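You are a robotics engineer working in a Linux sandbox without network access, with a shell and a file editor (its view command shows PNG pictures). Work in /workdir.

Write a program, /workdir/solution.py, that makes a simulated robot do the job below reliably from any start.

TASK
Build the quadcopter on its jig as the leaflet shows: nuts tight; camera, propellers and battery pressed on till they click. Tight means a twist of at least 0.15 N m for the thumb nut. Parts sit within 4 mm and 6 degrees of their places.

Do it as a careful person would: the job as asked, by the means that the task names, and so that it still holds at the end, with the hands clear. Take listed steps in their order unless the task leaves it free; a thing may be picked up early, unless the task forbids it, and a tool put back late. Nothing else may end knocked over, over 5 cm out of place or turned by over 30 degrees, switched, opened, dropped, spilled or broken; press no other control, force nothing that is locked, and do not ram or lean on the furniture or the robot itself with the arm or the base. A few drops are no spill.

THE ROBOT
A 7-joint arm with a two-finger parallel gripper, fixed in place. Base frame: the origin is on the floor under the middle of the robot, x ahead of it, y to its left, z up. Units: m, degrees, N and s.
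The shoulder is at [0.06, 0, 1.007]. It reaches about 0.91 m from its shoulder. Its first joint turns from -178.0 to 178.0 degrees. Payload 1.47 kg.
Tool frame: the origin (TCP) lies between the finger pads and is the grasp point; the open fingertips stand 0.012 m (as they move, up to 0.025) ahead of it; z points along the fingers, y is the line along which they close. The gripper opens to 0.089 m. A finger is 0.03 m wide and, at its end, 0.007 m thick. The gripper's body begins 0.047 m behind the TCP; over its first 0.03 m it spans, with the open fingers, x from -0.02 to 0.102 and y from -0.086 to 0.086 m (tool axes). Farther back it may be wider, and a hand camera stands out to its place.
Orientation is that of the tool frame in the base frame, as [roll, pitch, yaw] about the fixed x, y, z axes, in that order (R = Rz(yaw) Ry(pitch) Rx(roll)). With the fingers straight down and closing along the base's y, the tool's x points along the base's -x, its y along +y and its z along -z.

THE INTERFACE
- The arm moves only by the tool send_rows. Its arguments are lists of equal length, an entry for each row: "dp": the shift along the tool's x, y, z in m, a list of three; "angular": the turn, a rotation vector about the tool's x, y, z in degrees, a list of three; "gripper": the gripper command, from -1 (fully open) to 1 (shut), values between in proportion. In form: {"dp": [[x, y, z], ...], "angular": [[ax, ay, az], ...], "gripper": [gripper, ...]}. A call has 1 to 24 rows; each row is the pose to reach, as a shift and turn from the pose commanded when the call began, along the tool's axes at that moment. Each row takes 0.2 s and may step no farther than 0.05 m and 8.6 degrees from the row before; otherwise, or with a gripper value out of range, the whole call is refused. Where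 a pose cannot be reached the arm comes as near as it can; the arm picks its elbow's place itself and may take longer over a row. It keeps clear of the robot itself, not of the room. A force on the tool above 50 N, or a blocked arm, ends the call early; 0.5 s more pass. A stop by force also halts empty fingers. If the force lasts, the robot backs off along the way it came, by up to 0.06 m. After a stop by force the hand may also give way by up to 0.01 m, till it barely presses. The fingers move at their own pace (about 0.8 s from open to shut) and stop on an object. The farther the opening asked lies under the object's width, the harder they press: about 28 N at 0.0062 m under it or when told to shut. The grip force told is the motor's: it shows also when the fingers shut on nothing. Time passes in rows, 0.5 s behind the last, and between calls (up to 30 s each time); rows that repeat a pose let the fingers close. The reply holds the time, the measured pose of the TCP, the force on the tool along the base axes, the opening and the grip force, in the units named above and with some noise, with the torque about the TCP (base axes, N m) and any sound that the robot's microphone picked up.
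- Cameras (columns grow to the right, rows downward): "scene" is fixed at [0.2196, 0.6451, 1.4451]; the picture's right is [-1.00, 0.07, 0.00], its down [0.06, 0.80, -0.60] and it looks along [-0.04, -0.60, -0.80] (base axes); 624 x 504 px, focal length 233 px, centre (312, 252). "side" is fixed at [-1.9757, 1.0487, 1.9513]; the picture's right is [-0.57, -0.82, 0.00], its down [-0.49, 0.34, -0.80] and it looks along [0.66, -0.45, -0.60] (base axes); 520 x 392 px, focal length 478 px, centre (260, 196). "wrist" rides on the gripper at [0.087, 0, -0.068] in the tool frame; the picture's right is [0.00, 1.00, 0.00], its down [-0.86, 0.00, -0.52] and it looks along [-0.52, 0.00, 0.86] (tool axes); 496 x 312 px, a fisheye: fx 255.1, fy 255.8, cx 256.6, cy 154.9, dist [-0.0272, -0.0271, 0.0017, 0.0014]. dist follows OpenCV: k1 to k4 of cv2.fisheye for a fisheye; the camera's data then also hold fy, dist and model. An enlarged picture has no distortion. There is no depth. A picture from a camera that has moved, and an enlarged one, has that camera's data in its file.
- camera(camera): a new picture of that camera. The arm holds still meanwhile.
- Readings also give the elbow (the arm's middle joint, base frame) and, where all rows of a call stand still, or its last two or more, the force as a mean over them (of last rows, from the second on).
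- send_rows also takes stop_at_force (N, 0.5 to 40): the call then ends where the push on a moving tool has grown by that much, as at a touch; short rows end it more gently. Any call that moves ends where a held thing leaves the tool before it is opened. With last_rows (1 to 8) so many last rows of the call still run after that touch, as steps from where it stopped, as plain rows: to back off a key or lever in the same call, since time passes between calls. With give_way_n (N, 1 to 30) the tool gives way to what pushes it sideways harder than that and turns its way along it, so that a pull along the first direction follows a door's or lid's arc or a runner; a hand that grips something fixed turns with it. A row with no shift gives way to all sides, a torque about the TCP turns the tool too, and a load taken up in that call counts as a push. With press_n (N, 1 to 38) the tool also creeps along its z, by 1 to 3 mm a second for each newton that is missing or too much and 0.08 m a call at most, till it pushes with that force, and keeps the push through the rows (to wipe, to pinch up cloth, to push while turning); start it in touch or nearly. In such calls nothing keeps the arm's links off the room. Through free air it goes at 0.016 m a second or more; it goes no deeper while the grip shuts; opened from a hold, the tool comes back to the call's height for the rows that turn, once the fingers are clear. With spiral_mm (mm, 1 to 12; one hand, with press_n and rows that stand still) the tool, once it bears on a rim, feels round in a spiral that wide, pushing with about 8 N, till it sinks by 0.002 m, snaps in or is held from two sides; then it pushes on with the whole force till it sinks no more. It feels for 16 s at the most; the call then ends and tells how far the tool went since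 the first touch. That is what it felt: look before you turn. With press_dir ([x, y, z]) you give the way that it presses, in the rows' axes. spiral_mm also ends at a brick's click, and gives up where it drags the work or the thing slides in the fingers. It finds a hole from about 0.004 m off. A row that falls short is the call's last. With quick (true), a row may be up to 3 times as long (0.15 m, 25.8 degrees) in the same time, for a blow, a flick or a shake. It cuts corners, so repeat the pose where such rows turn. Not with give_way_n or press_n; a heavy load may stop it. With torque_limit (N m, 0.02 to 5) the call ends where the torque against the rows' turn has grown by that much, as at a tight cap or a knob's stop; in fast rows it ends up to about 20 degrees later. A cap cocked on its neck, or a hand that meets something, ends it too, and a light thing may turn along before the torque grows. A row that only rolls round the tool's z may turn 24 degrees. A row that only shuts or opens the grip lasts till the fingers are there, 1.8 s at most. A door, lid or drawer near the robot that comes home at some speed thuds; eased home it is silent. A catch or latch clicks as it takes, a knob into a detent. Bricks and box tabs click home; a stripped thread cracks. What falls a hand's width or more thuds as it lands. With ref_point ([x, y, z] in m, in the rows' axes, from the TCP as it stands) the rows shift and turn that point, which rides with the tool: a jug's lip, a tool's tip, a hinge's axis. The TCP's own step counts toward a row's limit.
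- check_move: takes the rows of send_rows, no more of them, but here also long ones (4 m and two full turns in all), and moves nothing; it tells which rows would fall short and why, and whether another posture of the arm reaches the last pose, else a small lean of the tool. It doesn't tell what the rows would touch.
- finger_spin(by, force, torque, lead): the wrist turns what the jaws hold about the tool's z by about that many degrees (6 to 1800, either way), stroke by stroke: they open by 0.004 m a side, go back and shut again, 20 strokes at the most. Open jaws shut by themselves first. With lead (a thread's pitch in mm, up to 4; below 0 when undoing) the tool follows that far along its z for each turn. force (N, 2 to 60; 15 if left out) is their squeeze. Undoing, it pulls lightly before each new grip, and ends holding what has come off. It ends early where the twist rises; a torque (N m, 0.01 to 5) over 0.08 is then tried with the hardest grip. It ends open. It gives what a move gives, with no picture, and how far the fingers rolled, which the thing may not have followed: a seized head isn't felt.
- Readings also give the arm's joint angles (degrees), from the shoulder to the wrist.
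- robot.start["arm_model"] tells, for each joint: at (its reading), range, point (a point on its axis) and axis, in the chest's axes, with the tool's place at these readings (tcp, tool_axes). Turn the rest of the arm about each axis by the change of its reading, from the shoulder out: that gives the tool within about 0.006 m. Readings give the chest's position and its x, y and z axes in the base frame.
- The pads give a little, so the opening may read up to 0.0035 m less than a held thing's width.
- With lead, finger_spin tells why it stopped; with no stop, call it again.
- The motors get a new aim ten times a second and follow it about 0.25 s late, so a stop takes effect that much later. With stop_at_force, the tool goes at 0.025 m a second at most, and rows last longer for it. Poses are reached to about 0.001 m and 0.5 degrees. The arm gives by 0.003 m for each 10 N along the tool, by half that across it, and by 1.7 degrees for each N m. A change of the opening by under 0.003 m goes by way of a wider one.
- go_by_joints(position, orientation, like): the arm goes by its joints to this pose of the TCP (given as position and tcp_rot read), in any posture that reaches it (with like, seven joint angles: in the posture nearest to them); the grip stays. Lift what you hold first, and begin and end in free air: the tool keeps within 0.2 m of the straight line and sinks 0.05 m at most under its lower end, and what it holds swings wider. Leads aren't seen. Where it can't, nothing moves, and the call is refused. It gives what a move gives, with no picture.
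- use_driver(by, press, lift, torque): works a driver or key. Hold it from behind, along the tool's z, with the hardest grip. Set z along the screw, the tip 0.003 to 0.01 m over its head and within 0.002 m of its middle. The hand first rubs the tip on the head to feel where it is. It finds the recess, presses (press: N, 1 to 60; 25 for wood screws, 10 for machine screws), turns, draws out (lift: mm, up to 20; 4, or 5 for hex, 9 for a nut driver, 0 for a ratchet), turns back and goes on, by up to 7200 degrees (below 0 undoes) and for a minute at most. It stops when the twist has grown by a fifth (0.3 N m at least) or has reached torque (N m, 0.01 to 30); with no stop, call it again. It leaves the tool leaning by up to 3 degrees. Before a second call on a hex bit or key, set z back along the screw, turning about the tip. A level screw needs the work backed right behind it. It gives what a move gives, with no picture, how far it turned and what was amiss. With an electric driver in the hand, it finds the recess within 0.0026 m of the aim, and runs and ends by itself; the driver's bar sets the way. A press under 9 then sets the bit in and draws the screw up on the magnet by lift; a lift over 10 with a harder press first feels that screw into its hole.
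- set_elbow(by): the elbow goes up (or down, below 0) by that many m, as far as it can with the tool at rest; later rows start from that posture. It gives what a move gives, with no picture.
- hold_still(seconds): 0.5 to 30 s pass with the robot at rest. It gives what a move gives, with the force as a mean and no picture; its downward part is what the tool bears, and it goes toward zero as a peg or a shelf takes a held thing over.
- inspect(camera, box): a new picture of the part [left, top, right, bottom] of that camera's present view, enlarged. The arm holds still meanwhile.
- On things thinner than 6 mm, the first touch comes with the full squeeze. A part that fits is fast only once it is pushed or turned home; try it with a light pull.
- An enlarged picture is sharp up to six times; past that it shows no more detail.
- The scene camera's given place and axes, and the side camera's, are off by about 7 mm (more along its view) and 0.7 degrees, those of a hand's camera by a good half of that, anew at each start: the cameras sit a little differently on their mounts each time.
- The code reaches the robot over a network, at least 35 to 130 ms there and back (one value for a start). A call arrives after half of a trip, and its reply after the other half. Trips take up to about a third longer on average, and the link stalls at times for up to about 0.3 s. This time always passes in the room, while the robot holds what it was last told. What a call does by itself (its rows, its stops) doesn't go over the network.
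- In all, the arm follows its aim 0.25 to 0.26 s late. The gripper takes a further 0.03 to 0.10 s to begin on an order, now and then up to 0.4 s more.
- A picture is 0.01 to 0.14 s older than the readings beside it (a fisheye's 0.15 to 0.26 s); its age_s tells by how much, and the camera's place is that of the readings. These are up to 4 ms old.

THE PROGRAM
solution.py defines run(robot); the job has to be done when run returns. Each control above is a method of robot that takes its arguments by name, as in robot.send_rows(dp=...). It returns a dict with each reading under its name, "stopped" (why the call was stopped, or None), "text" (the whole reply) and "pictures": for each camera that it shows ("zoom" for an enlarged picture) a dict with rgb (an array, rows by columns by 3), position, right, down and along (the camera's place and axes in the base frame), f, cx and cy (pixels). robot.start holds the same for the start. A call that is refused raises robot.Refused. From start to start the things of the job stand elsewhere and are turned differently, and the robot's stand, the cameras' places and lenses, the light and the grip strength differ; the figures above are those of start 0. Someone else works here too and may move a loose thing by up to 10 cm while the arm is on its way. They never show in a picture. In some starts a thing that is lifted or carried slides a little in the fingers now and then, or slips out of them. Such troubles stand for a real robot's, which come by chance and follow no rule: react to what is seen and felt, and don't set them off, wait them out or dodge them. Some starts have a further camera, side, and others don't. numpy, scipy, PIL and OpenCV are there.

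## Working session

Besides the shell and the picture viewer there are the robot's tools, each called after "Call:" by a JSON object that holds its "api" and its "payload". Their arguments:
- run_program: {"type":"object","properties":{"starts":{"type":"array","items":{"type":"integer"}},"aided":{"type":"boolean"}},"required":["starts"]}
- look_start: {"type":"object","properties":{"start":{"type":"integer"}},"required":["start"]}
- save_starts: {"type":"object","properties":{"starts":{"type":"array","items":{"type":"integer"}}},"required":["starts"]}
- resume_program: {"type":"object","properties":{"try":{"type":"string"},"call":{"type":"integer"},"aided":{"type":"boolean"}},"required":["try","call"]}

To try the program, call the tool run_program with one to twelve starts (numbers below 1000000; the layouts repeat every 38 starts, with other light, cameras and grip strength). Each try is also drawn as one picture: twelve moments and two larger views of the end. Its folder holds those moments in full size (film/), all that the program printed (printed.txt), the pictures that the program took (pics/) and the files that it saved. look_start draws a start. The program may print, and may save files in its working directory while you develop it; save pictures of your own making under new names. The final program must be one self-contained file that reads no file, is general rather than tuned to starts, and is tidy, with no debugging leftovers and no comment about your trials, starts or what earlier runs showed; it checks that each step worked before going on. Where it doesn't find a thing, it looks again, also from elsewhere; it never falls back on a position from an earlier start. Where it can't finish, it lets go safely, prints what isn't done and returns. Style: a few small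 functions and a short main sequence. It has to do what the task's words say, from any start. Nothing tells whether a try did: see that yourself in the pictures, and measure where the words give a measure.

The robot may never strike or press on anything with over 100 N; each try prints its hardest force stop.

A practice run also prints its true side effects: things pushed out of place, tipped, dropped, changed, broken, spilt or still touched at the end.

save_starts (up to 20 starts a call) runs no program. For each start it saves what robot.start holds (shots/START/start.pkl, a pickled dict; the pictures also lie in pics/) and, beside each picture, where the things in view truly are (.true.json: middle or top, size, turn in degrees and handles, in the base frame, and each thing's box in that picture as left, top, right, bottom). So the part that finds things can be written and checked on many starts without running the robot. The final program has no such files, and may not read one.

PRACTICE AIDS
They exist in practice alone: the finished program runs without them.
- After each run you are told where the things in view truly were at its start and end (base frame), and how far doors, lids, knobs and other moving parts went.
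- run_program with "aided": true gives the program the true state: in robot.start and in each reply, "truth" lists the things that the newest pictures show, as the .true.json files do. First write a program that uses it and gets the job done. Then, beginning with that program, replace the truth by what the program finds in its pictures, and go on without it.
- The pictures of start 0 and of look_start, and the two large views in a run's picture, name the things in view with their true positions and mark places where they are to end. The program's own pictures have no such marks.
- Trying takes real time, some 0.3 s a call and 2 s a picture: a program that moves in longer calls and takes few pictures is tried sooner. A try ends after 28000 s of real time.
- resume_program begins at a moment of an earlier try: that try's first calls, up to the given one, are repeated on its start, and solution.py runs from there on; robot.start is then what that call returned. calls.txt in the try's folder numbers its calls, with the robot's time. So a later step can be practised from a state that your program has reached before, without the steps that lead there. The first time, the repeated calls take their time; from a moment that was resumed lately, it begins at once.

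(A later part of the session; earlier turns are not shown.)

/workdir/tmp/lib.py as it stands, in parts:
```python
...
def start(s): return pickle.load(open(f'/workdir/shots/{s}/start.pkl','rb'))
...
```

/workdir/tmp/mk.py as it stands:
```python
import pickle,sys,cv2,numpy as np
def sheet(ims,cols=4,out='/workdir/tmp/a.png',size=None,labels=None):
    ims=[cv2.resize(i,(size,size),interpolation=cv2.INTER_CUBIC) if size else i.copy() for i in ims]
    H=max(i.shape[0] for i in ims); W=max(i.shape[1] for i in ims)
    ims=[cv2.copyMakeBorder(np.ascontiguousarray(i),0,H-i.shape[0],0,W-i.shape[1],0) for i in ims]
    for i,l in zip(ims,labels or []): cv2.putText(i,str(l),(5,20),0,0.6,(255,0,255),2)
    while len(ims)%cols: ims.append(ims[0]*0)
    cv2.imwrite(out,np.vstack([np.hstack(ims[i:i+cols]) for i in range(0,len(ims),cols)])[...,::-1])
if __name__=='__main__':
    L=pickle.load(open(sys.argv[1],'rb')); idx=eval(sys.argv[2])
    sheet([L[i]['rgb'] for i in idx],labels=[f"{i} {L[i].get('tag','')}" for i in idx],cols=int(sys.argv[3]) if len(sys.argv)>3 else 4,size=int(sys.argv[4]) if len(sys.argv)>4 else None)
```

```bash
cd /workdir && cat src/d_vision.py
```

```text
# ---------------------------------------------------------------- seeing

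HUES = {"red": (-23, 9, 0.35), "orange": (1, 8, 0.45), "gold": (15, 5, 0.4), "yellow": (23, 7, 0.4),
        "green": (115, 18, 0.25), "teal": (148, 9, 0.4), "blue": (182, 11, 0.4), "purple": (235, 22, 0.2)}
UNSURE = 90
RANDOM = np.random.default_rng(0)


def ramp(x, zero, one):
    return np.clip((x - zero) / (one - zero), 0, 1)


def chroma(rgb):
    """Brightness, and the colour's place along blue to red and along purple to green."""
    r, g, b = np.moveaxis(rgb, -1, 0)
    value = (r + g + b) / 3
    return value, (r - b) / (value + 50), (g - (r + b) / 2) * 1.155 / (value + 50)


def colour_planes(rgb):
    """How well each pixel fits each of the colours, from 0 to 255."""
    value, warm, green = chroma(rgb)
    strength, hue = np.hypot(warm, green), np.degrees(np.arctan2(green, warm))
    shade = 1 + 0.7 * ramp(value, 110, 30)
    plain = ramp(np.abs(green - 0.02), 0.14, 0.09)

    def band(low, high):
        return plain * ramp(warm / shade, low - 0.02, low + 0.02) * ramp(warm / shade, high + 0.02, high - 0.02)

    planes = {"any": value / 255,
              "table": band(-0.28, -0.112) * ramp(value, 20, 35),
              "tan": band(0.11, 0.27) * ramp(value, 25, 45),
              "black": np.maximum(band(-0.112, 0.13) * ramp(value, 125, 60), ramp(value, 25, 15) * ramp(strength, 0.4, 0.25)),
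              "grey": band(-0.112, 0.06) * ramp(value, 30, 60),
              "white": band(-0.07, 0.125) * ramp(value, 60, 110),
              "steel": band(-0.12, 0.13),
              "navy": ramp(value, 100, 50) * ramp(warm, 0.05, -0.1)}
    for name, (middle, width, least) in HUES.items():
        planes[name] = ramp(np.abs(wrap(hue - middle)), width + 5, width - 2) * ramp(strength, least - 0.1, least + 0.1)
    return (np.array([planes[name] for name in COLOURS]) * 255).astype(np.uint8)


def white_balance(picture):
    """The gains that give the bench top its usual blue-grey in this camera."""
    rgb = picture["rgb"].reshape(-1, 3).astype(np.float32)
    value, warm, green = chroma(rgb)
    top = rgb[(warm > -0.32) & (warm < -0.105) & (np.abs(green - 0.02) < 0.08) & (value > 70) & (value < 160)]
    if len(top) < 200:
        return np.ones(3, np.float32)
    gains = np.array([0.86, 1.02, 1.12], np.float32) / np.median(top / top.mean(1, keepdims=True), axis=0)
    return gains / gains.mean()


class View:
    """A picture without distortion, and where it was taken from."""

    def __init__(self, picture, gains, correction=np.eye(4)):
        axes = Rotation.from_matrix(np.column_stack([picture[k] for k in ("right", "down", "along")])).as_matrix()
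        self.T = from_axes(*axes.T, np.array(picture["position"]) * 1000) @ correction
        self.f, self.centre = picture["f"], np.array([picture["cx"], picture["cy"]]) - 0.5
        rgb = cv2.GaussianBlur(picture["rgb"].astype(np.float32), (0, 0), 0.7) * gains
        self.planes = colour_planes(rgb)
        self.rgb = np.clip(rgb + 0.5, 0, 255).astype(np.uint8)
        self.size = np.array(self.rgb.shape[1::-1])
        self.hidden = np.pad(np.zeros(self.size[::-1] - 4, bool), 2, constant_values=True)
        self.eye, self.in_front, self.claims = self.T[:3, 3], [], {}

    def project(self, points, T=np.eye(4)):
        seen = carry((inv(self.T) @ T).astype(np.asarray(points).dtype), points)
        return seen[..., :2] * (self.f / np.maximum(seen[..., 2:], 5)) + self.centre.astype(seen.dtype)

    def rays(self, pixels):
        return unit(np.column_stack([(pixels - self.centre) / self.f, np.ones(len(pixels))])) @ self.T[:3, :3].T

    def cells(self, pixels):
        x, y = np.moveaxis((pixels + 0.5).astype(np.int32), -1, 0)
        return np.clip(y, 0, self.size[1] - 1), np.clip(x, 0, self.size[0] - 1)

    def shows(self, points):
        return ~self.hidden[self.cells(self.project(points))]

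    def mask(self, solids, T, grow=2):
        mask = np.zeros(self.size[::-1], np.uint8)
        for solid in solids:
            hull = cv2.convexHull(np.clip(self.project(solid.corners, T), -9999, 9999).round().astype(np.int32))
            cv2.fillConvexPoly(mask, hull, 1)
        return cv2.dilate(mask, np.ones((2 * grow + 1,) * 2, np.uint8)) > 0

    def claim(self, thing):
        """The pixels that this thing accounts for."""
        key = thing.kind.name, thing.T.tobytes()
        if key not in self.claims:
            self.claims[key] = False
            if self.shows(thing.skin).any():
                for colour in {s.colour for s in thing.shape.solids} - {"any", "tan", thing.kind.ground}:
                    solids = [s for s in thing.shape.solids if s.colour == colour]
                    self.claims[key] |= self.mask(solids, thing.T, 3) & (self.planes[COLOURS.index(colour)] > 25)
        return self.claims[key]

    def unexplained(self, things):
        """The colour planes, with what is hidden or belongs to these things marked as unsure."""
        taken = self.hidden.copy()
        for thing in things:
            taken |= self.claim(thing)
        planes = self.planes.copy()
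        np.copyto(planes[1:], UNSURE, where=taken)
        return planes


def likeness(shape, poses, view, planes, count=96):
    """For each pose, how well the shape's colour borders agree with the picture, from 0 to 1."""
    eyes = np.einsum("nji,nj->ni", poses[:, :3, :3], view.eye - poses[:, :3, 3])
    ways = shape.pairs_from(eyes)
    y, x = view.cells(view.project(shape.pairs[ways, :, :count].reshape(len(poses), -1, 3), poses))
    cell = (y * view.size[0] + x).reshape(len(poses), 2, count)
    fit = planes.ravel()[cell + shape.pair_colours[ways, None, :count] * planes[0].size] / np.float32(255)
    value = planes.ravel()[cell].astype(np.float32)
    contrast = np.minimum(np.abs(value[:, 0] - value[:, 1]) * 4 / (value[:, 0] + 30), 1)
    return np.mean(fit[:, 0] * (0.25 + 0.75 * np.maximum(1 - fit[:, 1], 0.8 * contrast)), 1)


def jiggled(poses, middle, eye, size, free):
    """Poses shaken about the shape's middle, most of all along the line of sight."""
    count, centres = len(poses), carry(poses, middle)
    size = size * RANDOM.uniform(0.2, 1.3, (count, 1))
    shift = RANDOM.normal(size=(count, 3)) * size * [1, 1, 0]
    shift += unit(centres - eye) * RANDOM.normal(size=(count, 1)) * size * free[0]
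    turn = RANDOM.normal(size=(count, 3)) * size * free[1:]
    return pose(centres + shift, turn) @ shifted(poses, -centres)


def climb(score, T, middle, eye, size, free, rounds=9):
    """The best pose near T by a shrinking random search, and its score."""
    poses = T[None]
    for k in range(rounds):
        trial = jiggled(poses[RANDOM.integers(len(poses), size=160)], middle, eye, size * 0.8 ** k, free)
        poses = np.concatenate([poses, trial])
        scores = score(poses)
        order = np.argsort(-scores)[:8]
        poses = poses[order]
    return poses[0], scores[order[0]]


def find_edges(shape, T, view, reach, others):
    """Where the picture's edges lie beside the shape's: points, image normals, offsets in pixels and weights."""
    k, out, inside, outside = shape.outline(carry(inv(T), view.eye))
    points = carry(T, shape.points[k])
    seen = view.shows(points)
    for solids, frame in others:
        to = carry(inv(frame), points) - carry(inv(frame), view.eye)
        seen &= first_hit(solids, carry(inv(frame), view.eye), unit(to))[0] > np.linalg.norm(to, axis=1) - 1.5
    k, out, inside, outside, points = k[seen], out[seen], inside[seen], outside[seen], points[seen]
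    if not len(k):
        return points, np.zeros((0, 2)), np.zeros(0), np.zeros(0)
    pixels = view.project(points)
    normals = unit(view.project(shape.points[k] + 0.1 * shape.along[k], T) - pixels)[:, ::-1] * [1, -1]
    normals *= np.sign(np.sum(normals * (view.project(shape.points[k] + 0.1 * out, T) - pixels), 1))[:, None]
    steps = np.arange(-reach - 4, reach + 5)
    line = (pixels[:, None] + steps[:, None] * normals[:, None]).astype(np.float32)
    rgb = cv2.remap(view.rgb.astype(np.float32), line, None, cv2.INTER_LINEAR, borderMode=cv2.BORDER_REPLICATE)
    slope = np.linalg.norm(rgb[:, 4:-2] - rgb[:, 2:-4], axis=2)
    before, here, after = slope[:, :-2], slope[:, 1:-1], slope[:, 2:]
    fit = view.planes[(inside[:, None], *view.cells(line))] / 255
    inner, outer = (fit[:, :-8] + fit[:, 1:-7] + fit[:, 2:-6]) / 3, (fit[:, 8:] + fit[:, 7:-1]) / 2
    strength = here / (rgb[:, 4:-4].mean(2) + 30) * (here >= before) * (here > after)
    merit = np.sqrt(ramp(strength, 0.03, 0.5)) * (0.1 + 0.9 * inner) * (1 - 0.5 * outer * (inside != outside)[:, None])
    best = np.arange(len(k)), np.argmax(merit * np.exp(-(steps[4:-4] / (reach + 1)) ** 2), 1)
    a, b, c = before[best], here[best], after[best]
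    offsets = steps[4:-4][best[1]] + np.clip(0.5 * (a - c) / np.minimum(a - 2 * b + c, -1e-6), -1, 1)
    return points, normals, offsets, merit[best] * np.where(inside == outside, 0.5, 1)


def refine(shape, T, views, spread, others=(), prior=None, pivot=None, reaches=(10, 7, 5, 3, 2, 2), mount=1e-4):
    """Fit the pose to the edges in the views, and tell what share of the edges was found.

    It may stray from the prior by about spread (shifts and turns, in the pivot's axes). With a mount of some
    millimetres, the camera's place on the hand is fitted too and the views are moved with it."""
    prior = T if prior is None else prior
    pivot = at(*carry(T, shape.middle)) if pivot is None else pivot
    nudges = pose(np.eye(6)[:, :3] * 1e-3, np.eye(6)[:, 3:] * 1e-3)
    firmness = np.diag(1 / np.array([*spread, *[mount] * 3, *[mount / 5] * 3]) ** 2)
    for reach in reaches:
        rows = []
        for view in views:
            points, normals, offset, merit = find_edges(shape, T, view, reach, [*others, *view.in_front])
            moves = np.concatenate([pivot @ nudges @ inv(pivot), view.T @ inv(nudges) @ inv(view.T)])
            slopes = np.sum((view.project(points, moves) - view.project(points)) * normals, 2).T * 1e3
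            error = 0.4 + 0.08 * view.f / np.linalg.norm(pivot[:3, 3] - view.eye)
            rows.append((slopes, offset, merit, merit * 60 / max(len(merit), 100) / error ** 2))
        J, offset, merit, weight = (np.concatenate(column) for column in zip(*rows))
        drift = inv(pivot) @ T @ inv(prior) @ pivot
        drift, step = np.concatenate([drift[:3, 3], turn_of(drift), np.zeros(6)]), np.zeros(12)
        for _ in range(6):
            trust = weight / (1 + ((offset - J @ step) / (0.35 * reach)) ** 2) ** 2
            step = np.linalg.solve(J.T @ (J * trust[:, None]) + firmness + np.eye(12) * 0.02,
                                   J.T @ (trust * offset) - firmness @ drift)
        T = pivot @ pose(step[:3], step[3:6]) @ inv(pivot) @ T
        for view in views if mount > 0.1 else ():
            view.T[:] = view.T @ pose(step[6:9], step[9:])
    found = (np.abs(offset - J @ step) < 1.8) * np.minimum(merit * 5, 1)
    return T, found.sum() / max(len(found), 20)


def guesses(kind, view, pixels, ground, count):
    """Random resting poses that put a point of the kind's key colour on one of the pixels."""
    solids = [s for s in kind.shape.solids if s.colour == kind.key]
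    ends = np.vstack([s.corners[RANDOM.integers(len(s.corners), size=(40, 2))] for s in solids])
    ends = ends[RANDOM.integers(len(ends), size=count)]
    marks = ends[:, 0] + (ends[:, 1] - ends[:, 0]) * RANDOM.random((count, 1))
    rests = np.array([shifted(R, -UP * carry(R, kind.shape.corners)[:, 2].min()) for R in kind.rests])
    loose = RANDOM.random((count, 1)) ** 2 * kind.loose
    poses = (pose(turn=RANDOM.normal(size=(count, 3)) * loose * [18, 18, 0])
             @ pose(turn=np.outer(RANDOM.uniform(0, 360, count), UP)) @ rests[RANDOM.integers(len(rests), size=count)])
    marks = carry(poses, marks[:, None])[:, 0]
    rays, spots = view.rays(pixels[RANDOM.integers(len(pixels), size=count)]), view.eye[None]
    for _ in range(2):
        height = ground(spots) + np.maximum(marks[:, 2], 0) + 12 * loose[:, 0]
        spots = view.eye + rays * ((height - view.eye[2]) / np.minimum(rays[:, 2], -0.1))[:, None]
    return shifted(poses, spots - marks)


def best_guesses(kind, view, planes, pixels, ground, count):
    """A few different poses that fit these pixels best, with their scores."""
    poses = guesses(kind, view, pixels, ground, count)
    for samples in (16, 96):
        scores = np.concatenate([likeness(kind.shape, poses[k:k + 2000], view, planes, samples)
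                                 for k in range(0, len(poses), 2000)])
        order = np.argsort(-scores)[:len(poses) // 8]
        poses, scores = poses[order], scores[order]
    chosen = []
    for score, T in zip(scores[:30], poses):
        if len(chosen) < 4 and all(kind.apart(T, other) > 0.4 * kind.shape.radius for _, other in chosen):
            chosen.append((score, T))
    return chosen


def key_pixels(kind, planes):
    """The pixels in patches of the kind's key colour."""
    mask = cv2.morphologyEx((planes[COLOURS.index(kind.key)] > 140).astype(np.uint8), cv2.MORPH_OPEN, np.ones((2, 2)))
    return np.argwhere(mask)[:, ::-1]
```

```bash
cd /workdir && cat src/e_bench.py; cat tmp/lib.py; cat tmp/t9.py; cat tmp/collect.py
```

```text
# ---------------------------------------------------------------- what lies on the bench

LEVEL = (20, 20, 20, 0.01, 0.01, 20)
FLAT = (20, 20, 0.3, 0.01, 0.01, 20)
FREE = (5, 5, 3, 8, 8, 20)
GRID = at(-520, -800), (900, 1400)


def on_plane(view, pixels, height):
    rays = view.rays(pixels)
    return view.eye + rays * ((height - view.eye[2]) / np.minimum(rays[:, 2], -0.05))[:, None]


def grid_points(frame, size, step):
    x, y = np.mgrid[0:size[0]:step, 0:size[1]:step]
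    return carry(frame, np.column_stack([x.ravel(), y.ravel(), np.zeros(x.size)])), x.shape


def find_jig(view):
    """The jig's likeliest pose in one picture of the bench, and its score."""
    planes = view.unexplained([])
    pixels = key_pixels(JIG, planes)
    if len(pixels) < 20:
        return None, 0

    def anywhere_below_the_shoulder(spots):
        return SHOULDER[2] - RANDOM.uniform(220, 320, len(spots))

    poses = [T for _, T in best_guesses(JIG, view, planes, pixels, anywhere_below_the_shoulder, 40000)]
    poses += [T @ at(16, 0, 0, 180) for T in poses]
    score = functools.partial(likeness, JIG.shape, view=view, planes=planes)
    return max((climb(score, T, JIG.shape.middle, view.eye, 5, (4, 0, 0, 0.6), 14) for T in poses), key=lambda r: r[1])


def table_mask(views, frame, things):
    """Which cells of a 2 mm grid show the bare bench top in some view, and which may be hidden by known things."""
    points, size = grid_points(frame, GRID[1], 2)
    bare, covered = np.zeros((2, len(points)), bool)
    for view in views:
        cells, shown = view.cells(view.project(points)), view.shows(points)
        table = (view.planes[COLOURS.index("table")] > 100).astype(np.uint8)
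        bare |= shown & (cv2.morphologyEx(table, cv2.MORPH_OPEN, np.ones((3, 3)))[cells] > 0)
        for thing in things:
            if view.shows(thing.skin).any():
                covered |= shown & view.mask(thing.shape.solids, thing.T, 3)[cells]
    count, labels, stats, _ = cv2.connectedComponentsWithStats(bare.reshape(size).astype(np.uint8))
    return np.isin(labels, 1 + np.flatnonzero(stats[1:, 4] > 300)), covered.reshape(size)


def surroundings(views, jig, things):
    """The bench top, a wall wherever it ends but at the front, and all else that stands on it, as a relief."""
    frame = jig @ at(z=-8) @ GRID[0]
    bare, covered = table_mask(views, frame, things)
    outline = cv2.approxPolyDP(cv2.convexHull(cv2.findNonZero(bare.astype(np.uint8))), 2, True)
    top = cv2.fillConvexPoly(np.zeros(bare.shape, np.uint8), outline, 1) > 0
    strange = cv2.morphologyEx((top & ~bare & ~covered).astype(np.uint8), cv2.MORPH_OPEN, np.ones((4, 4)))
    upright = cv2.morphologyEx(strange, cv2.MORPH_OPEN, cv2.getStructuringElement(cv2.MORPH_ELLIPSE, (45, 45)))
    upright = cv2.dilate(upright, np.ones((35, 35))) * strange
    heights = 30 * strange + np.minimum(5 * np.cumsum(upright[::-1], 0)[::-1], 290) * upright
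    last = np.flatnonzero(top.sum(1) > 0.8 * top.sum(1).max())[-1]
    front = (np.arange(len(top))[:, None] > last) & top[last]
    heights = np.where(top, heights, np.where(front, -200, 1500)).astype(np.float32)
    return Relief(frame, cv2.resize(heights, GRID[1][::-1], interpolation=cv2.INTER_NEAREST))


class Scene:
    """The fixtures and parts that have been found, and the room around them."""

    def __init__(self, jig, views):
        self.jig = Thing(JIG, jig, loose=False)
        self.things = [self.jig]
        self.table = jig[2, 3] - 8
        self.chart(views)

    def chart(self, views):
        self.backdrop = surroundings(views, self.jig.T, self.things)
        standing = self.backdrop.heights > 100
        self.clear = Relief(self.backdrop.frame, cv2.erode(standing.astype(np.float32), np.ones((21, 21))) * 999
                            + (cv2.dilate(self.backdrop.heights, np.ones((41, 41))) < -100) * np.float32(999))
        self.bare = Relief(self.backdrop.frame, np.zeros_like(self.backdrop.heights))

    def loose(self, kind=None):
        return [t for t in self.things if t.loose and kind in (None, t.kind)]

    def missing(self, kind):
        return sum(step.kind is kind for step in STEPS) - sum(t.kind is kind for t in self.things)

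    def relief(self, *without):
        return self.backdrop.with_things([t for t in self.things if t not in without])

    def around(self, thing):
        """What may hide a part of this thing."""
        return [(t.shape.solids, t.T) for t in self.things if t is not thing and t.kind not in CARDS
                and np.linalg.norm(t.middle - thing.middle) < t.shape.radius + thing.shape.radius + 20]

    def settle(self, thing, views, planes, ground, size):
        """Move the thing to where it fits the views best, and tell how well it fits there."""
        kind, points = thing.kind, thing.shape.skin[::max(len(thing.shape.skin) // 120, 1)]

        def score(poses):
            gap = ground.gap(poses, points)
            fit = np.mean([likeness(kind.shape, poses, view, planes[view]) for view in views], 0)
            return fit - 0.01 * np.maximum(-gap - 1, 0) - 0.003 * np.maximum(gap - 1, 0)

        if size:
            free = (2, 3, 3, 2) if kind.loose else (0, 0, 0, 0.3)
            thing.T, _ = climb(score, thing.T, kind.shape.middle, views[0].eye, size, free, 11)
        thing.T, found = refine(kind.shape, thing.T, views, FREE if kind.loose else FLAT, self.around(thing))
        return (min(score(thing.T[None])[0], 0.85) + min(found, 0.75)) / 1.6

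    @staticmethod
    def views_of(thing, views, least=0.0):
        """Up to three of the views that show the most of this thing."""
        shares = np.array([view.shows(thing.skin).mean() for view in views])
        ranks = shares - [0.02 * np.linalg.norm((thing.middle - view.eye)[:2]) / 100 for view in views]
        return [views[k] for k in np.argsort(-ranks)[:3] if shares[k] >= max(0.8 * shares.max(), least)]

    def search(self, kind, views, ground):
        """The likeliest thing of this kind in what the views leave unexplained, and how well it fits."""
        planes, guessed = {view: view.unexplained(self.things) for view in views}, []
        for view in views:
            pixels = key_pixels(kind, planes[view])
            spots = on_plane(view, pixels, self.table + 8)
            off = [np.linalg.norm((spots - v.eye)[:, :2], axis=1) + 999 * ~v.shows(spots) for v in views]
            pixels = pixels[(np.argmin(off, 0) == views.index(view)) & (self.clear.under(spots) < self.table + 1)]
            area = len(pixels) * ((view.eye[2] - self.table) / view.f) ** 2
            if area > 25:
                count = int(np.clip(area * 5, 2500, 20000))
                guessed += best_guesses(kind, view, planes[view], pixels, ground.under, count)
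        best = None, 0
        for score, T in sorted(guessed, key=lambda g: -g[0])[:7]:
            if score > max(0.3, best[1] - 0.3):
                for start in (T, T @ at(yaw=180))[:1 + (kind in (SPEED_BOARD, FLIGHT_BOARD, *CARDS))]:
                    thing = Thing(kind, start, loose=kind not in CARDS)
                    fit = self.settle(thing, self.views_of(thing, views), planes, ground, 3 if kind.loose else 8)
                    best = max(best, (thing, fit), key=lambda b: b[1])
        return best

    def update(self, views, kinds=SEARCH_ORDER):
        """Measure the loose parts in these views anew, forget those that have gone, and look for missing ones."""
        ground = self.bare.with_things([t for t in self.things if not t.loose])
        for thing in self.loose():
            seeing = self.views_of(thing, views, 0.75)
            if seeing:
                planes = {view: view.unexplained([t for t in self.things if t is not thing]) for view in seeing}
                trials = [Thing(thing.kind, thing.T) for _ in range(2)]
                self.things.remove(thing)
                fits = [self.settle(t, seeing, planes, ground, size) for t, size in zip(trials, (0, 3))]
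                if max(fits) > SURE:
                    thing.T, thing.fit = trials[np.argmax(fits)].T, max(fits)
                    self.things.append(thing)
        for kind in kinds:
            for _ in range(self.missing(kind)):
                thing, fit = self.search(kind, views, ground)
                if fit < SURE:
                    break
                thing.fit = fit
                self.things.append(thing)


SURE = 0.5
import pickle,sys,time,os
sys.path.insert(0,'/workdir/tmp')
from mk import sheet
for _f in ('a_geom','b_parts','c_arm','d_vision','e_bench','f_hands','g_job'):
    if os.path.exists(f'/workdir/src/{_f}.py'): exec(compile(open(f'/workdir/src/{_f}.py').read(),_f,'exec'))
np.set_printoptions(precision=2,suppress=True,linewidth=150)
STARTS=(0,1,2,4,5,6,7,8,9,10,11)
def pics(s): return pickle.load(open(f'/workdir/runs/008_start{s}/log.pkl','rb'))
def start(s): return pickle.load(open(f'/workdir/shots/{s}/start.pkl','rb'))
def overlay(v,items,scale=1,gamma=.75):
    im=cv2.resize(v.rgb,None,fx=scale,fy=scale,interpolation=cv2.INTER_CUBIC); im=(255*(im/255.)**gamma).astype(np.uint8)
    for sh,T in items:
        k,out,ci,co=sh.outline(carry(inv(T),v.eye))
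        for u,a,b in zip((v.project(sh.points[k],T)+.5)*scale-.5,ci,co):
            if abs(u).max()<5000: cv2.circle(im,(int(u[0]*16),int(u[1]*16)),6,(0,255,0) if a!=b else (255,0,255),-1,cv2.LINE_AA,4)
    return im
PAL=np.array([(0,0,0),(90,120,150),(190,170,110),(30,30,30),(150,150,150),(255,255,255),(0,0,0),(0,0,80),(255,0,0),(255,120,0),(200,150,0),(255,255,0),(0,200,0),(0,200,200),(0,60,255),(160,0,255)],np.uint8)
def classes(v):
    p=v.planes.astype(int).copy(); p[0]=60; p[6]=0; im=PAL[p.argmax(0)]; im[p.argmax(0)==0]=(255,150,255); return im
from lib import *
import json,glob
cal=pickle.load(open('cal.pkl','rb'))
def truth(s):
    seen={}
    for f in glob.glob(f'../shots/{s}/pics/*.true.json'):
        for t in json.load(open(f))['things']: seen[tuple(t['centre'])]=t
    return list(seen.values())
def mk(p,s):
    v=View(p,cal[s][2],cal[s][1]); tool=pose(np.array(p['tcp'])*1000,Rotation.from_euler('xyz',p['rot'],degrees=True).as_rotvec(degrees=True))
    v.hidden|=v.mask(finger_solids(89)+[Solid('any',list(itertools.product((-22,22),(-60,60),(-77,-47))))],tool); return v
def topview(sc,vs):
    P,size=grid_points(sc.backdrop.frame@at(130,280,8),(650,1000),1); best=np.full(len(P),9.); im=np.zeros((len(P),3),np.uint8)
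    for v in vs:
        d=np.linalg.norm((P-v.eye)[:,:2],axis=1)/330+9*~v.shows(P)+(v.f<300)*3; k=d<best; best[k]=d[k]; im[k]=v.rgb[v.cells(v.project(P[k]))]
    im=(255*(im.reshape(*size,3)/255.)**.7).astype(np.uint8); h=sc.relief().under(P).reshape(size)-sc.table
    e=(cv2.morphologyEx(np.minimum(h,120).astype('f'),cv2.MORPH_GRADIENT,np.ones((2,2)))>2.5); im[e]=(255,0,255); im[h>100]//=2
    return im
if __name__=='__main__':
  ims=[]
  for s in eval(sys.argv[1]):
    L=pics(s); t=time.time(); w=mk(L[0],s); vs=[mk(p,s) for p in L if p['tag']=='survey' ]+[mk(L[2],s)]
    sc=Scene(cal[s][0],[w])
    for k in CARDS:
        th,fit=sc.search(k,[w],sc.bare); th.T,q=refine(k.shape,th.T,vs,FLAT,reaches=(16,10,7,5,3,2)); sc.things.append(th); print(k.name,'%.2f %.2f'%(fit,q),(inv(cal[s][0])@th.T)[:3,3],end=' ')
    sc.chart([w]+vs); t1=time.time(); sc.update(vs); sc.chart([w]+vs); print('\nstart',s,'%.1f %.1f s'%(t1-t,time.time()-t1),'missing',[k.name for k in SEARCH_ORDER if sc.missing(k)])
    tr=truth(s); o=[]
    for th in sc.loose():
        c=(th.skin.min(0)+th.skin.max(0))/2; x=min(tr,key=lambda x:np.linalg.norm(np.array(x['centre'])*1000-th.middle)); d=np.linalg.norm(np.array(x['centre'])*1000-th.middle)
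        o.append('%s %.2f'%(''.join(w[0] for w in th.kind.name.split())+th.kind.name[1],th.fit)+(' d%.0f t%.0f/%.0f'%(d,tilt_of(th.T),x['tilt']) if d<25 else ' t%.0f'%tilt_of(th.T)))
    print(' | '.join(o)); ims.append(topview(sc,[w]+vs))
  sheet(ims,2)

import sys,pickle,time
class Room: pass
def view_poses(point, distance):
    c=np.array(list(itertools.product(range(0,360,15),range(-20,46,8),(-17,0,17),(-14,-3))),float)
    T=pointing_down(c[:,0])@pose(turn=np.outer(c[:,1],(0,1,0)))
    ray=unit(np.column_stack([np.tan(np.radians(c[:,2])),np.tan(np.radians(c[:,3])),np.ones(len(c))]))
    cam=T@HAND_CAMERA; ray=np.einsum('nij,nj->ni',cam[:,:3,:3],ray)
    return shifted(T,point-ray*distance-cam[:,:3,3]),ray,c
def run(robot):
    t0=time.time(); sys.stdout=open('out.txt','w'); log=[]
    try: main(robot,log)
    finally:
        pickle.dump(log,open('log.pkl','wb')); print(t0,time.time()); sys.stdout.flush()
def main(robot,log):
    arm=Arm(robot); tr=robot.start['truth']
    if isinstance(tr,dict): tr=tr['things']
    e=[t for t in tr if t['name'].startswith('speed')][0]
    B=at(e['centre'][0]*1000,e['centre'][1]*1000,740,e['yaw'])
    g=np.stack(np.meshgrid(np.arange(1700)-500,np.arange(2100)-900,740,indexing='ij'),-1)[:,:,0]; q=carry(inv(B),g)
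    H=np.full(Relief.SIZE,800,np.float32); H[q[...,0]>270]=2000
    lf=np.clip(800+(q[...,1]-250)*1.6,800,1010)*((q[...,0]>-450)|(q[...,0]<-620)); H=np.maximum(H,lf).astype(np.float32)
    room=Room(); room.wide=Relief(H).widened(8); room.middle=carry(B,(-230,20,0))
    def snap(P,half,tag):
        cam=arm.T@HAND_CAMERA; pts=P+half*np.array([[1,1,0],[-1,1,0],[1,-1,0],[-1,-1,0]])@cam[:3,:3].T
        p=arm.picture(pts); p.update(tag=tag,tcp=arm.reply['position'],rot=arm.reply['tcp_rot'],opening=arm.reply['opening'],P=P); log.append(p)
    pts=np.vstack([BODY_POINTS,finger_points(89)[::3]])
    def look(P,half,dist,tag,slant=0,away=None,centred=False,roll=None):
        T,ray,c=view_poses(P,dist); fine,st,r=posture(T)
        cost=np.abs(r-(posture(arm.T)[2] if roll is None else roll))/6+np.linalg.norm(T[:,:3,3]-arm.T[:3,3],axis=1)/45+np.abs(np.degrees(np.arccos(-ray[:,2]))-slant)+np.maximum(st-600,0)/10
        if away is not None: cost+=np.abs(np.degrees(np.arccos(np.clip(ray@away,-1,1)))-35)*2
        if centred: fine&=(c[:,2]==0)&(c[:,3]==-3)
        fine&=np.abs(r)<165
        k=np.flatnonzero(fine); k=k[room.wide.gap(T[k],pts)>5]
        for i in k[np.argsort(cost[k])][:5]:
            try: arm.travel(T[i],room,830,rest=2); break
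            except Trouble as t: print('trouble',t)
        else: return None
        print(tag,c[i],'stretch %.0f roll %.0f'%(st[i],r[i]),arm.reply['joint angles'],(arm.T-T[i])[:3,3].round(1),arm.reply['time_s']); snap(P,half,tag); return ray[i]
    m=room.middle-SHOULDER; a=bearing(m); T=shifted(pointing_down(a+np.clip(wrap(bearing(arm.T[:3,0])-a),-150,150)),SHOULDER+unit(m*[1,1,0])*370+[0,0,50])
    j=arm.reply['joint angles']
    if abs(j[2])>35:
        T0=arm.T.copy(); T0[:3,3]=T[:3,3]; print(arm.line(T0),arm.reply['joint angles'])
        r=robot.go_by_joints(position=list(T[:3,3]/1000),orientation=list(Rotation.from_matrix(T[:3,:3]).as_euler('xyz',degrees=True)),like=[float(a),-15,0,115,0,75,float(posture(T)[2])]); arm.note(r); print(r['text'])
    J=carry(B,(-178,62,12))
    look(J,700,480,'wide',centred=True,roll=0) 
    p=robot.camera(camera='wrist')['pictures']['wrist']; p.update(tag='fish'); log.append(p)
    for roll,slant,d in ((0,5,300),(-100,25,220),(-130,45,260),(-20,40,210),(70,10,215),(130,40,280)): look(J,112,d,'jig',slant,centred=True,roll=roll)
    for Y,Xs in ((-40,range(-580,200,150)),(230,range(170,-600,-150))):
        for X in Xs: look(carry(B,(X,Y,5)),150,330,'survey',centred=True)
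    for t in sorted(tr,key=lambda t:carry(inv(B),np.array(t['centre'])*1000)[0]):
        if 'board' in t['name'] or 'top' in t['name']: continue
        P=np.array(t['centre'])*1000; half=max(t['size'])*500+18
        r=look(P,half,175,t['name'],10)
        if r is not None: look(P,half,175,t['name'],30,r)
```

```bash
cd /workdir; cat tmp/mk.py; ls runs/008_start0 runs/002_start1 shots/0 shots/0/pics; cat runs/008_start0/printed.txt | head -30; cat runs/008_start0/calls.txt | head -20
```

```text
import pickle,sys,cv2,numpy as np
def sheet(ims,cols=4,out='/workdir/tmp/a.png',size=None,labels=None):
    ims=[cv2.resize(i,(size,size),interpolation=cv2.INTER_CUBIC) if size else i.copy() for i in ims]
    H=max(i.shape[0] for i in ims); W=max(i.shape[1] for i in ims)
    ims=[cv2.copyMakeBorder(np.ascontiguousarray(i),0,H-i.shape[0],0,W-i.shape[1],0) for i in ims]
    for i,l in zip(ims,labels or []): cv2.putText(i,str(l),(5,20),0,0.6,(255,0,255),2)
    while len(ims)%cols: ims.append(ims[0]*0)
    cv2.imwrite(out,np.vstack([np.hstack(ims[i:i+cols]) for i in range(0,len(ims),cols)])[...,::-1])
if __name__=='__main__':
    L=pickle.load(open(sys.argv[1],'rb')); idx=eval(sys.argv[2])
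    sheet([L[i]['rgb'] for i in idx],labels=[f"{i} {L[i].get('tag','')}" for i in idx],cols=int(sys.argv[3]) if len(sys.argv)>3 else 4,size=int(sys.argv[4]) if len(sys.argv)>4 else None)
runs/002_start1:
pics

runs/008_start0:
calls.txt
film.png
log.pkl
out.txt
printed.txt
solution.py

shots/0:
pics
start.pkl

shots/0/pics:
000_scene.json
000_scene.png
000_scene.true.json
000_side.json
000_side.png
000_side.true.json
000_wrist.json
000_wrist.png
000_wrist.true.json
solution.py:388: RuntimeWarning: invalid value encountered in arccos
  cost=np.abs(r-(posture(arm.T)[2] if roll is None else roll))/6+np.linalg.norm(T[:,:3,3]-arm.T[:3,3],axis=1)/45+np.abs(np.degrees(np.arccos(-ray[:,2]))-slant)+np.maximum(st-600,0)/10
1 3.9 s send_rows
2 11.3 s go_by_joints
3 16.3 s send_rows
4 17.0 s send_rows
5 17.3 s inspect
6 17.3 s camera
7 19.7 s send_rows
8 19.8 s inspect
9 23.8 s send_rows
10 23.8 s inspect
11 27.0 s send_rows
12 27.1 s inspect
13 32.1 s send_rows
14 32.9 s send_rows
15 32.9 s inspect
16 36.1 s send_rows
17 36.2 s inspect
18 40.6 s send_rows
19 40.6 s inspect
20 44.2 s send_rows
```

View /workdir/tmp/leaf.png

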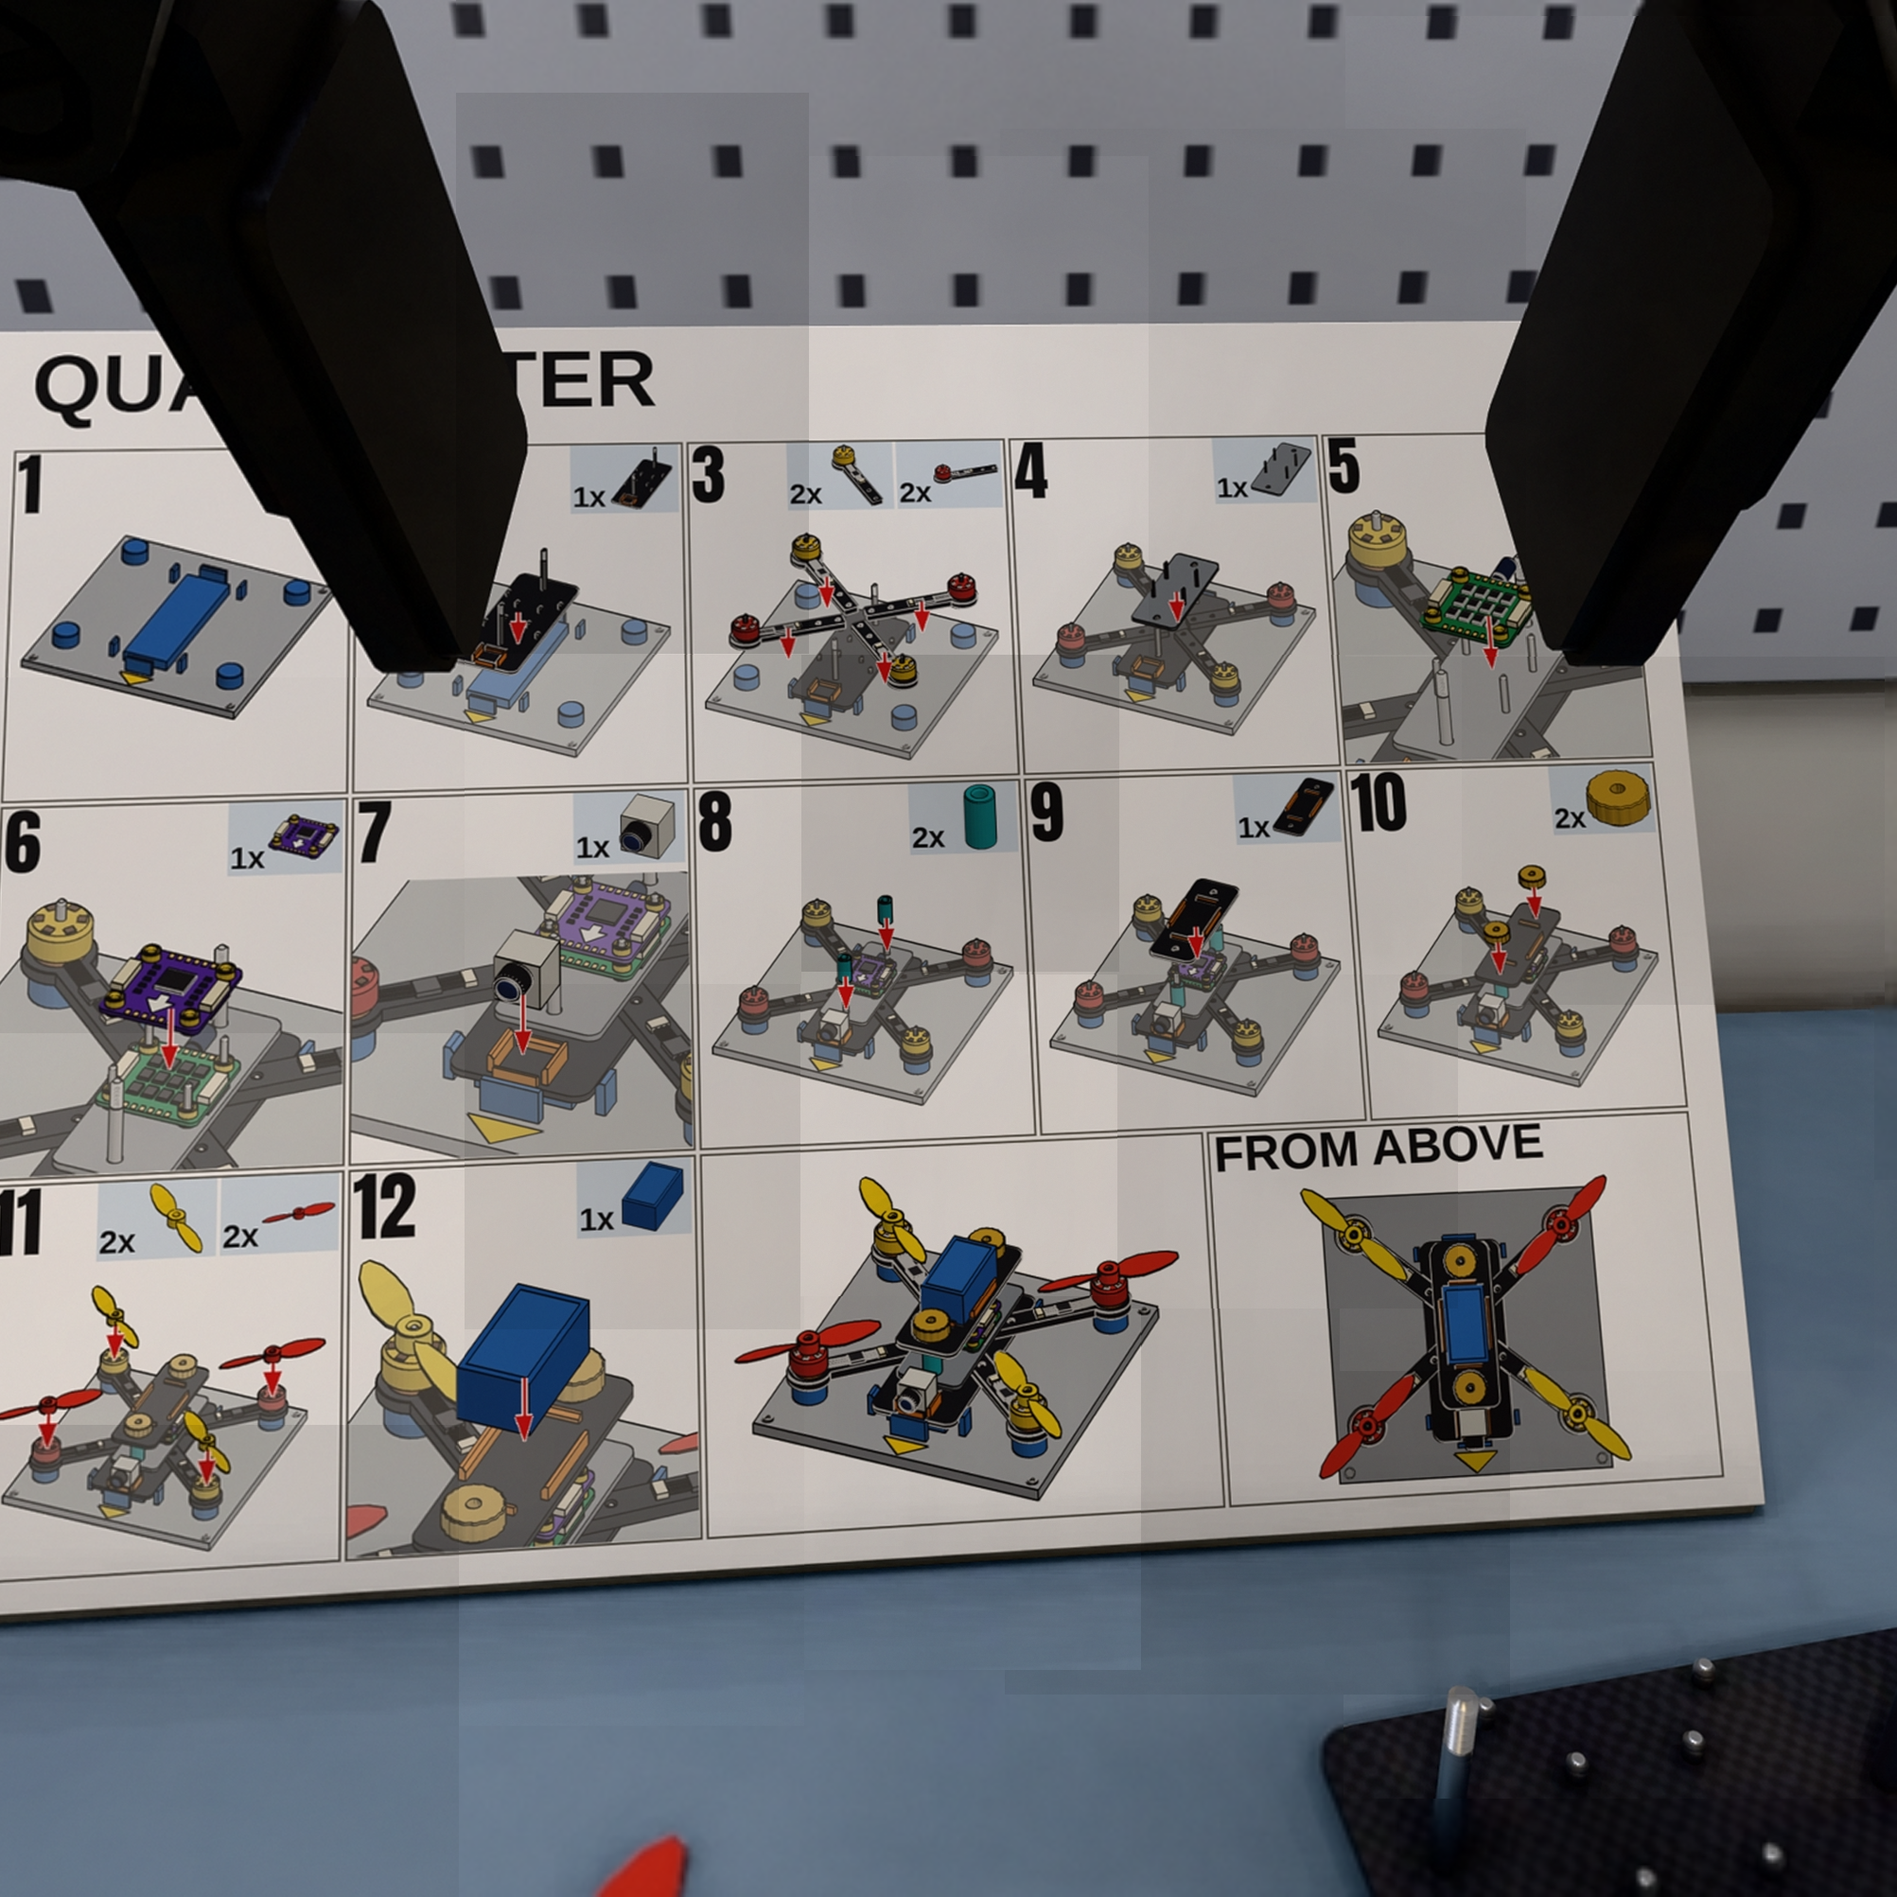

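View /workdir/start0/pics/000_scene.png

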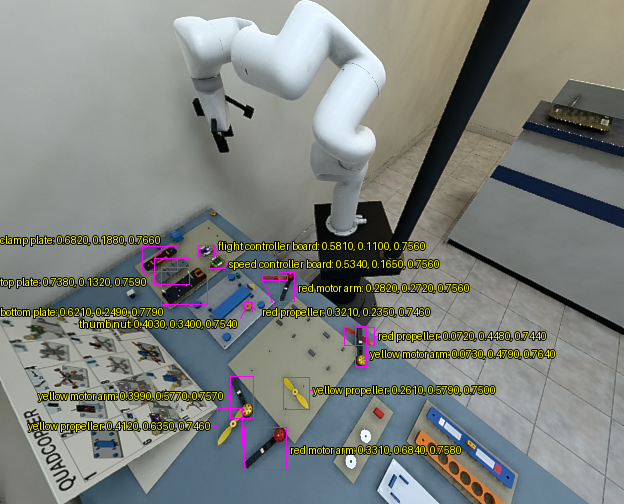

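```bash
cd /workdir/tmp && cat > u1.py <<'E'
from lib import *
ims=[]
for s in range(0,12):
    st=start(s); p=st['pictures']
    print(s,list(p),np.round(p['scene']['position'],2),np.round(p['scene']['along'],2),p['scene']['f'],st['position'],st['joint angles'])
    if 'side' in p: ims.append(p['side']['rgb'])
sheet(ims[:6],3)
E
python u1.py
```

```text
0 ['scene', 'wrist', 'side'] [0.22 0.65 1.45] [-0.04 -0.6  -0.8 ] 233.3 [0.4506, -0.1062, 1.0527] [-99.6, -43.6, 60.3, 115.2, 36.8, 90.1, 132.1]
1 ['scene', 'wrist', 'side'] [0.4  0.65 1.44] [ 0.2  -0.25 -0.95] 238.0 [0.3978, 0.2367, 1.0518] [46.5, -13.2, -10.2, 116.7, -2.4, 76.4, -142.9]
2 ['scene', 'wrist', 'side'] [0.06 0.5  1.29] [ 0.69  0.11 -0.71] 226.1 [0.3623, 0.2612, 1.0886] [43.1, -15.3, -1.9, 112.8, -0.5, 82.5, -138.7]
3 ['scene', 'wrist', 'side'] [0.05 0.5  1.28] [ 0.51 -0.1  -0.86] 209.1 [0.3469, 0.3827, 1.08] [50.7, -0.1, 2.4, 98.5, 0.0, 81.6, -126.9]
4 ['scene', 'wrist', 'side'] [0.4  0.49 1.45] [ 0.13 -0.69 -0.71] 302.0 [0.3361, -0.3086, 1.0593] [-48.3, -12.6, 0.1, 115.1, 0.0, 77.5, 131.8]
5 ['scene', 'wrist', 'side'] [0.06 0.5  1.29] [ 0.74  0.01 -0.68] 238.7 [0.472, 0.2449, 1.0913] [23.4, 0.3, 7.4, 96.2, -0.1, 83.5, -149.2]
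6 ['scene', 'wrist', 'side'] [0.4  0.65 1.28] [-0.07 -0.28 -0.96] 209.1 [0.2034, 0.4355, 1.0113] [68.8, -3.6, 2.9, 113.6, 0.2, 70.0, -108.4]
7 ['scene', 'wrist', 'side'] [0.4  0.65 1.44] [-0.15 -0.31 -0.94] 272.9 [0.273, 0.4067, 1.0503] [60.0, -4.0, 2.3, 107.7, 0.2, 76.3, -117.8]
8 ['scene', 'wrist', 'side'] [0.05 0.5  1.28] [ 0.3  -0.01 -0.95] 209.1 [0.3538, 0.1082, 1.0915] [66.0, -39.3, -30.6, 124.7, -18.8, 90.4, -138.8]
9 ['scene', 'wrist', 'side'] [0.4  0.5  1.28] [-0.06 -0.2  -0.98] 209.1 [0.2297, 0.3155, 1.0393] [62.5, -23.6, -0.7, 128.0, -0.3, 75.5, -118.0]
10 ['scene', 'wrist', 'side'] [0.05 0.5  1.44] [ 0.32 -0.39 -0.86] 227.2 [0.4478, -0.1644, 1.0336] [-44.6, -11.9, 19.6, 117.8, 4.2, 73.4, 153.5]
11 ['scene', 'wrist', 'side'] [0.4  0.65 1.44] [ 0.   -0.37 -0.93] 285.1 [0.316, 0.359, 1.0369] [53.7, -7.4, 0.8, 113.5, 0.1, 73.9, -125.6]
```

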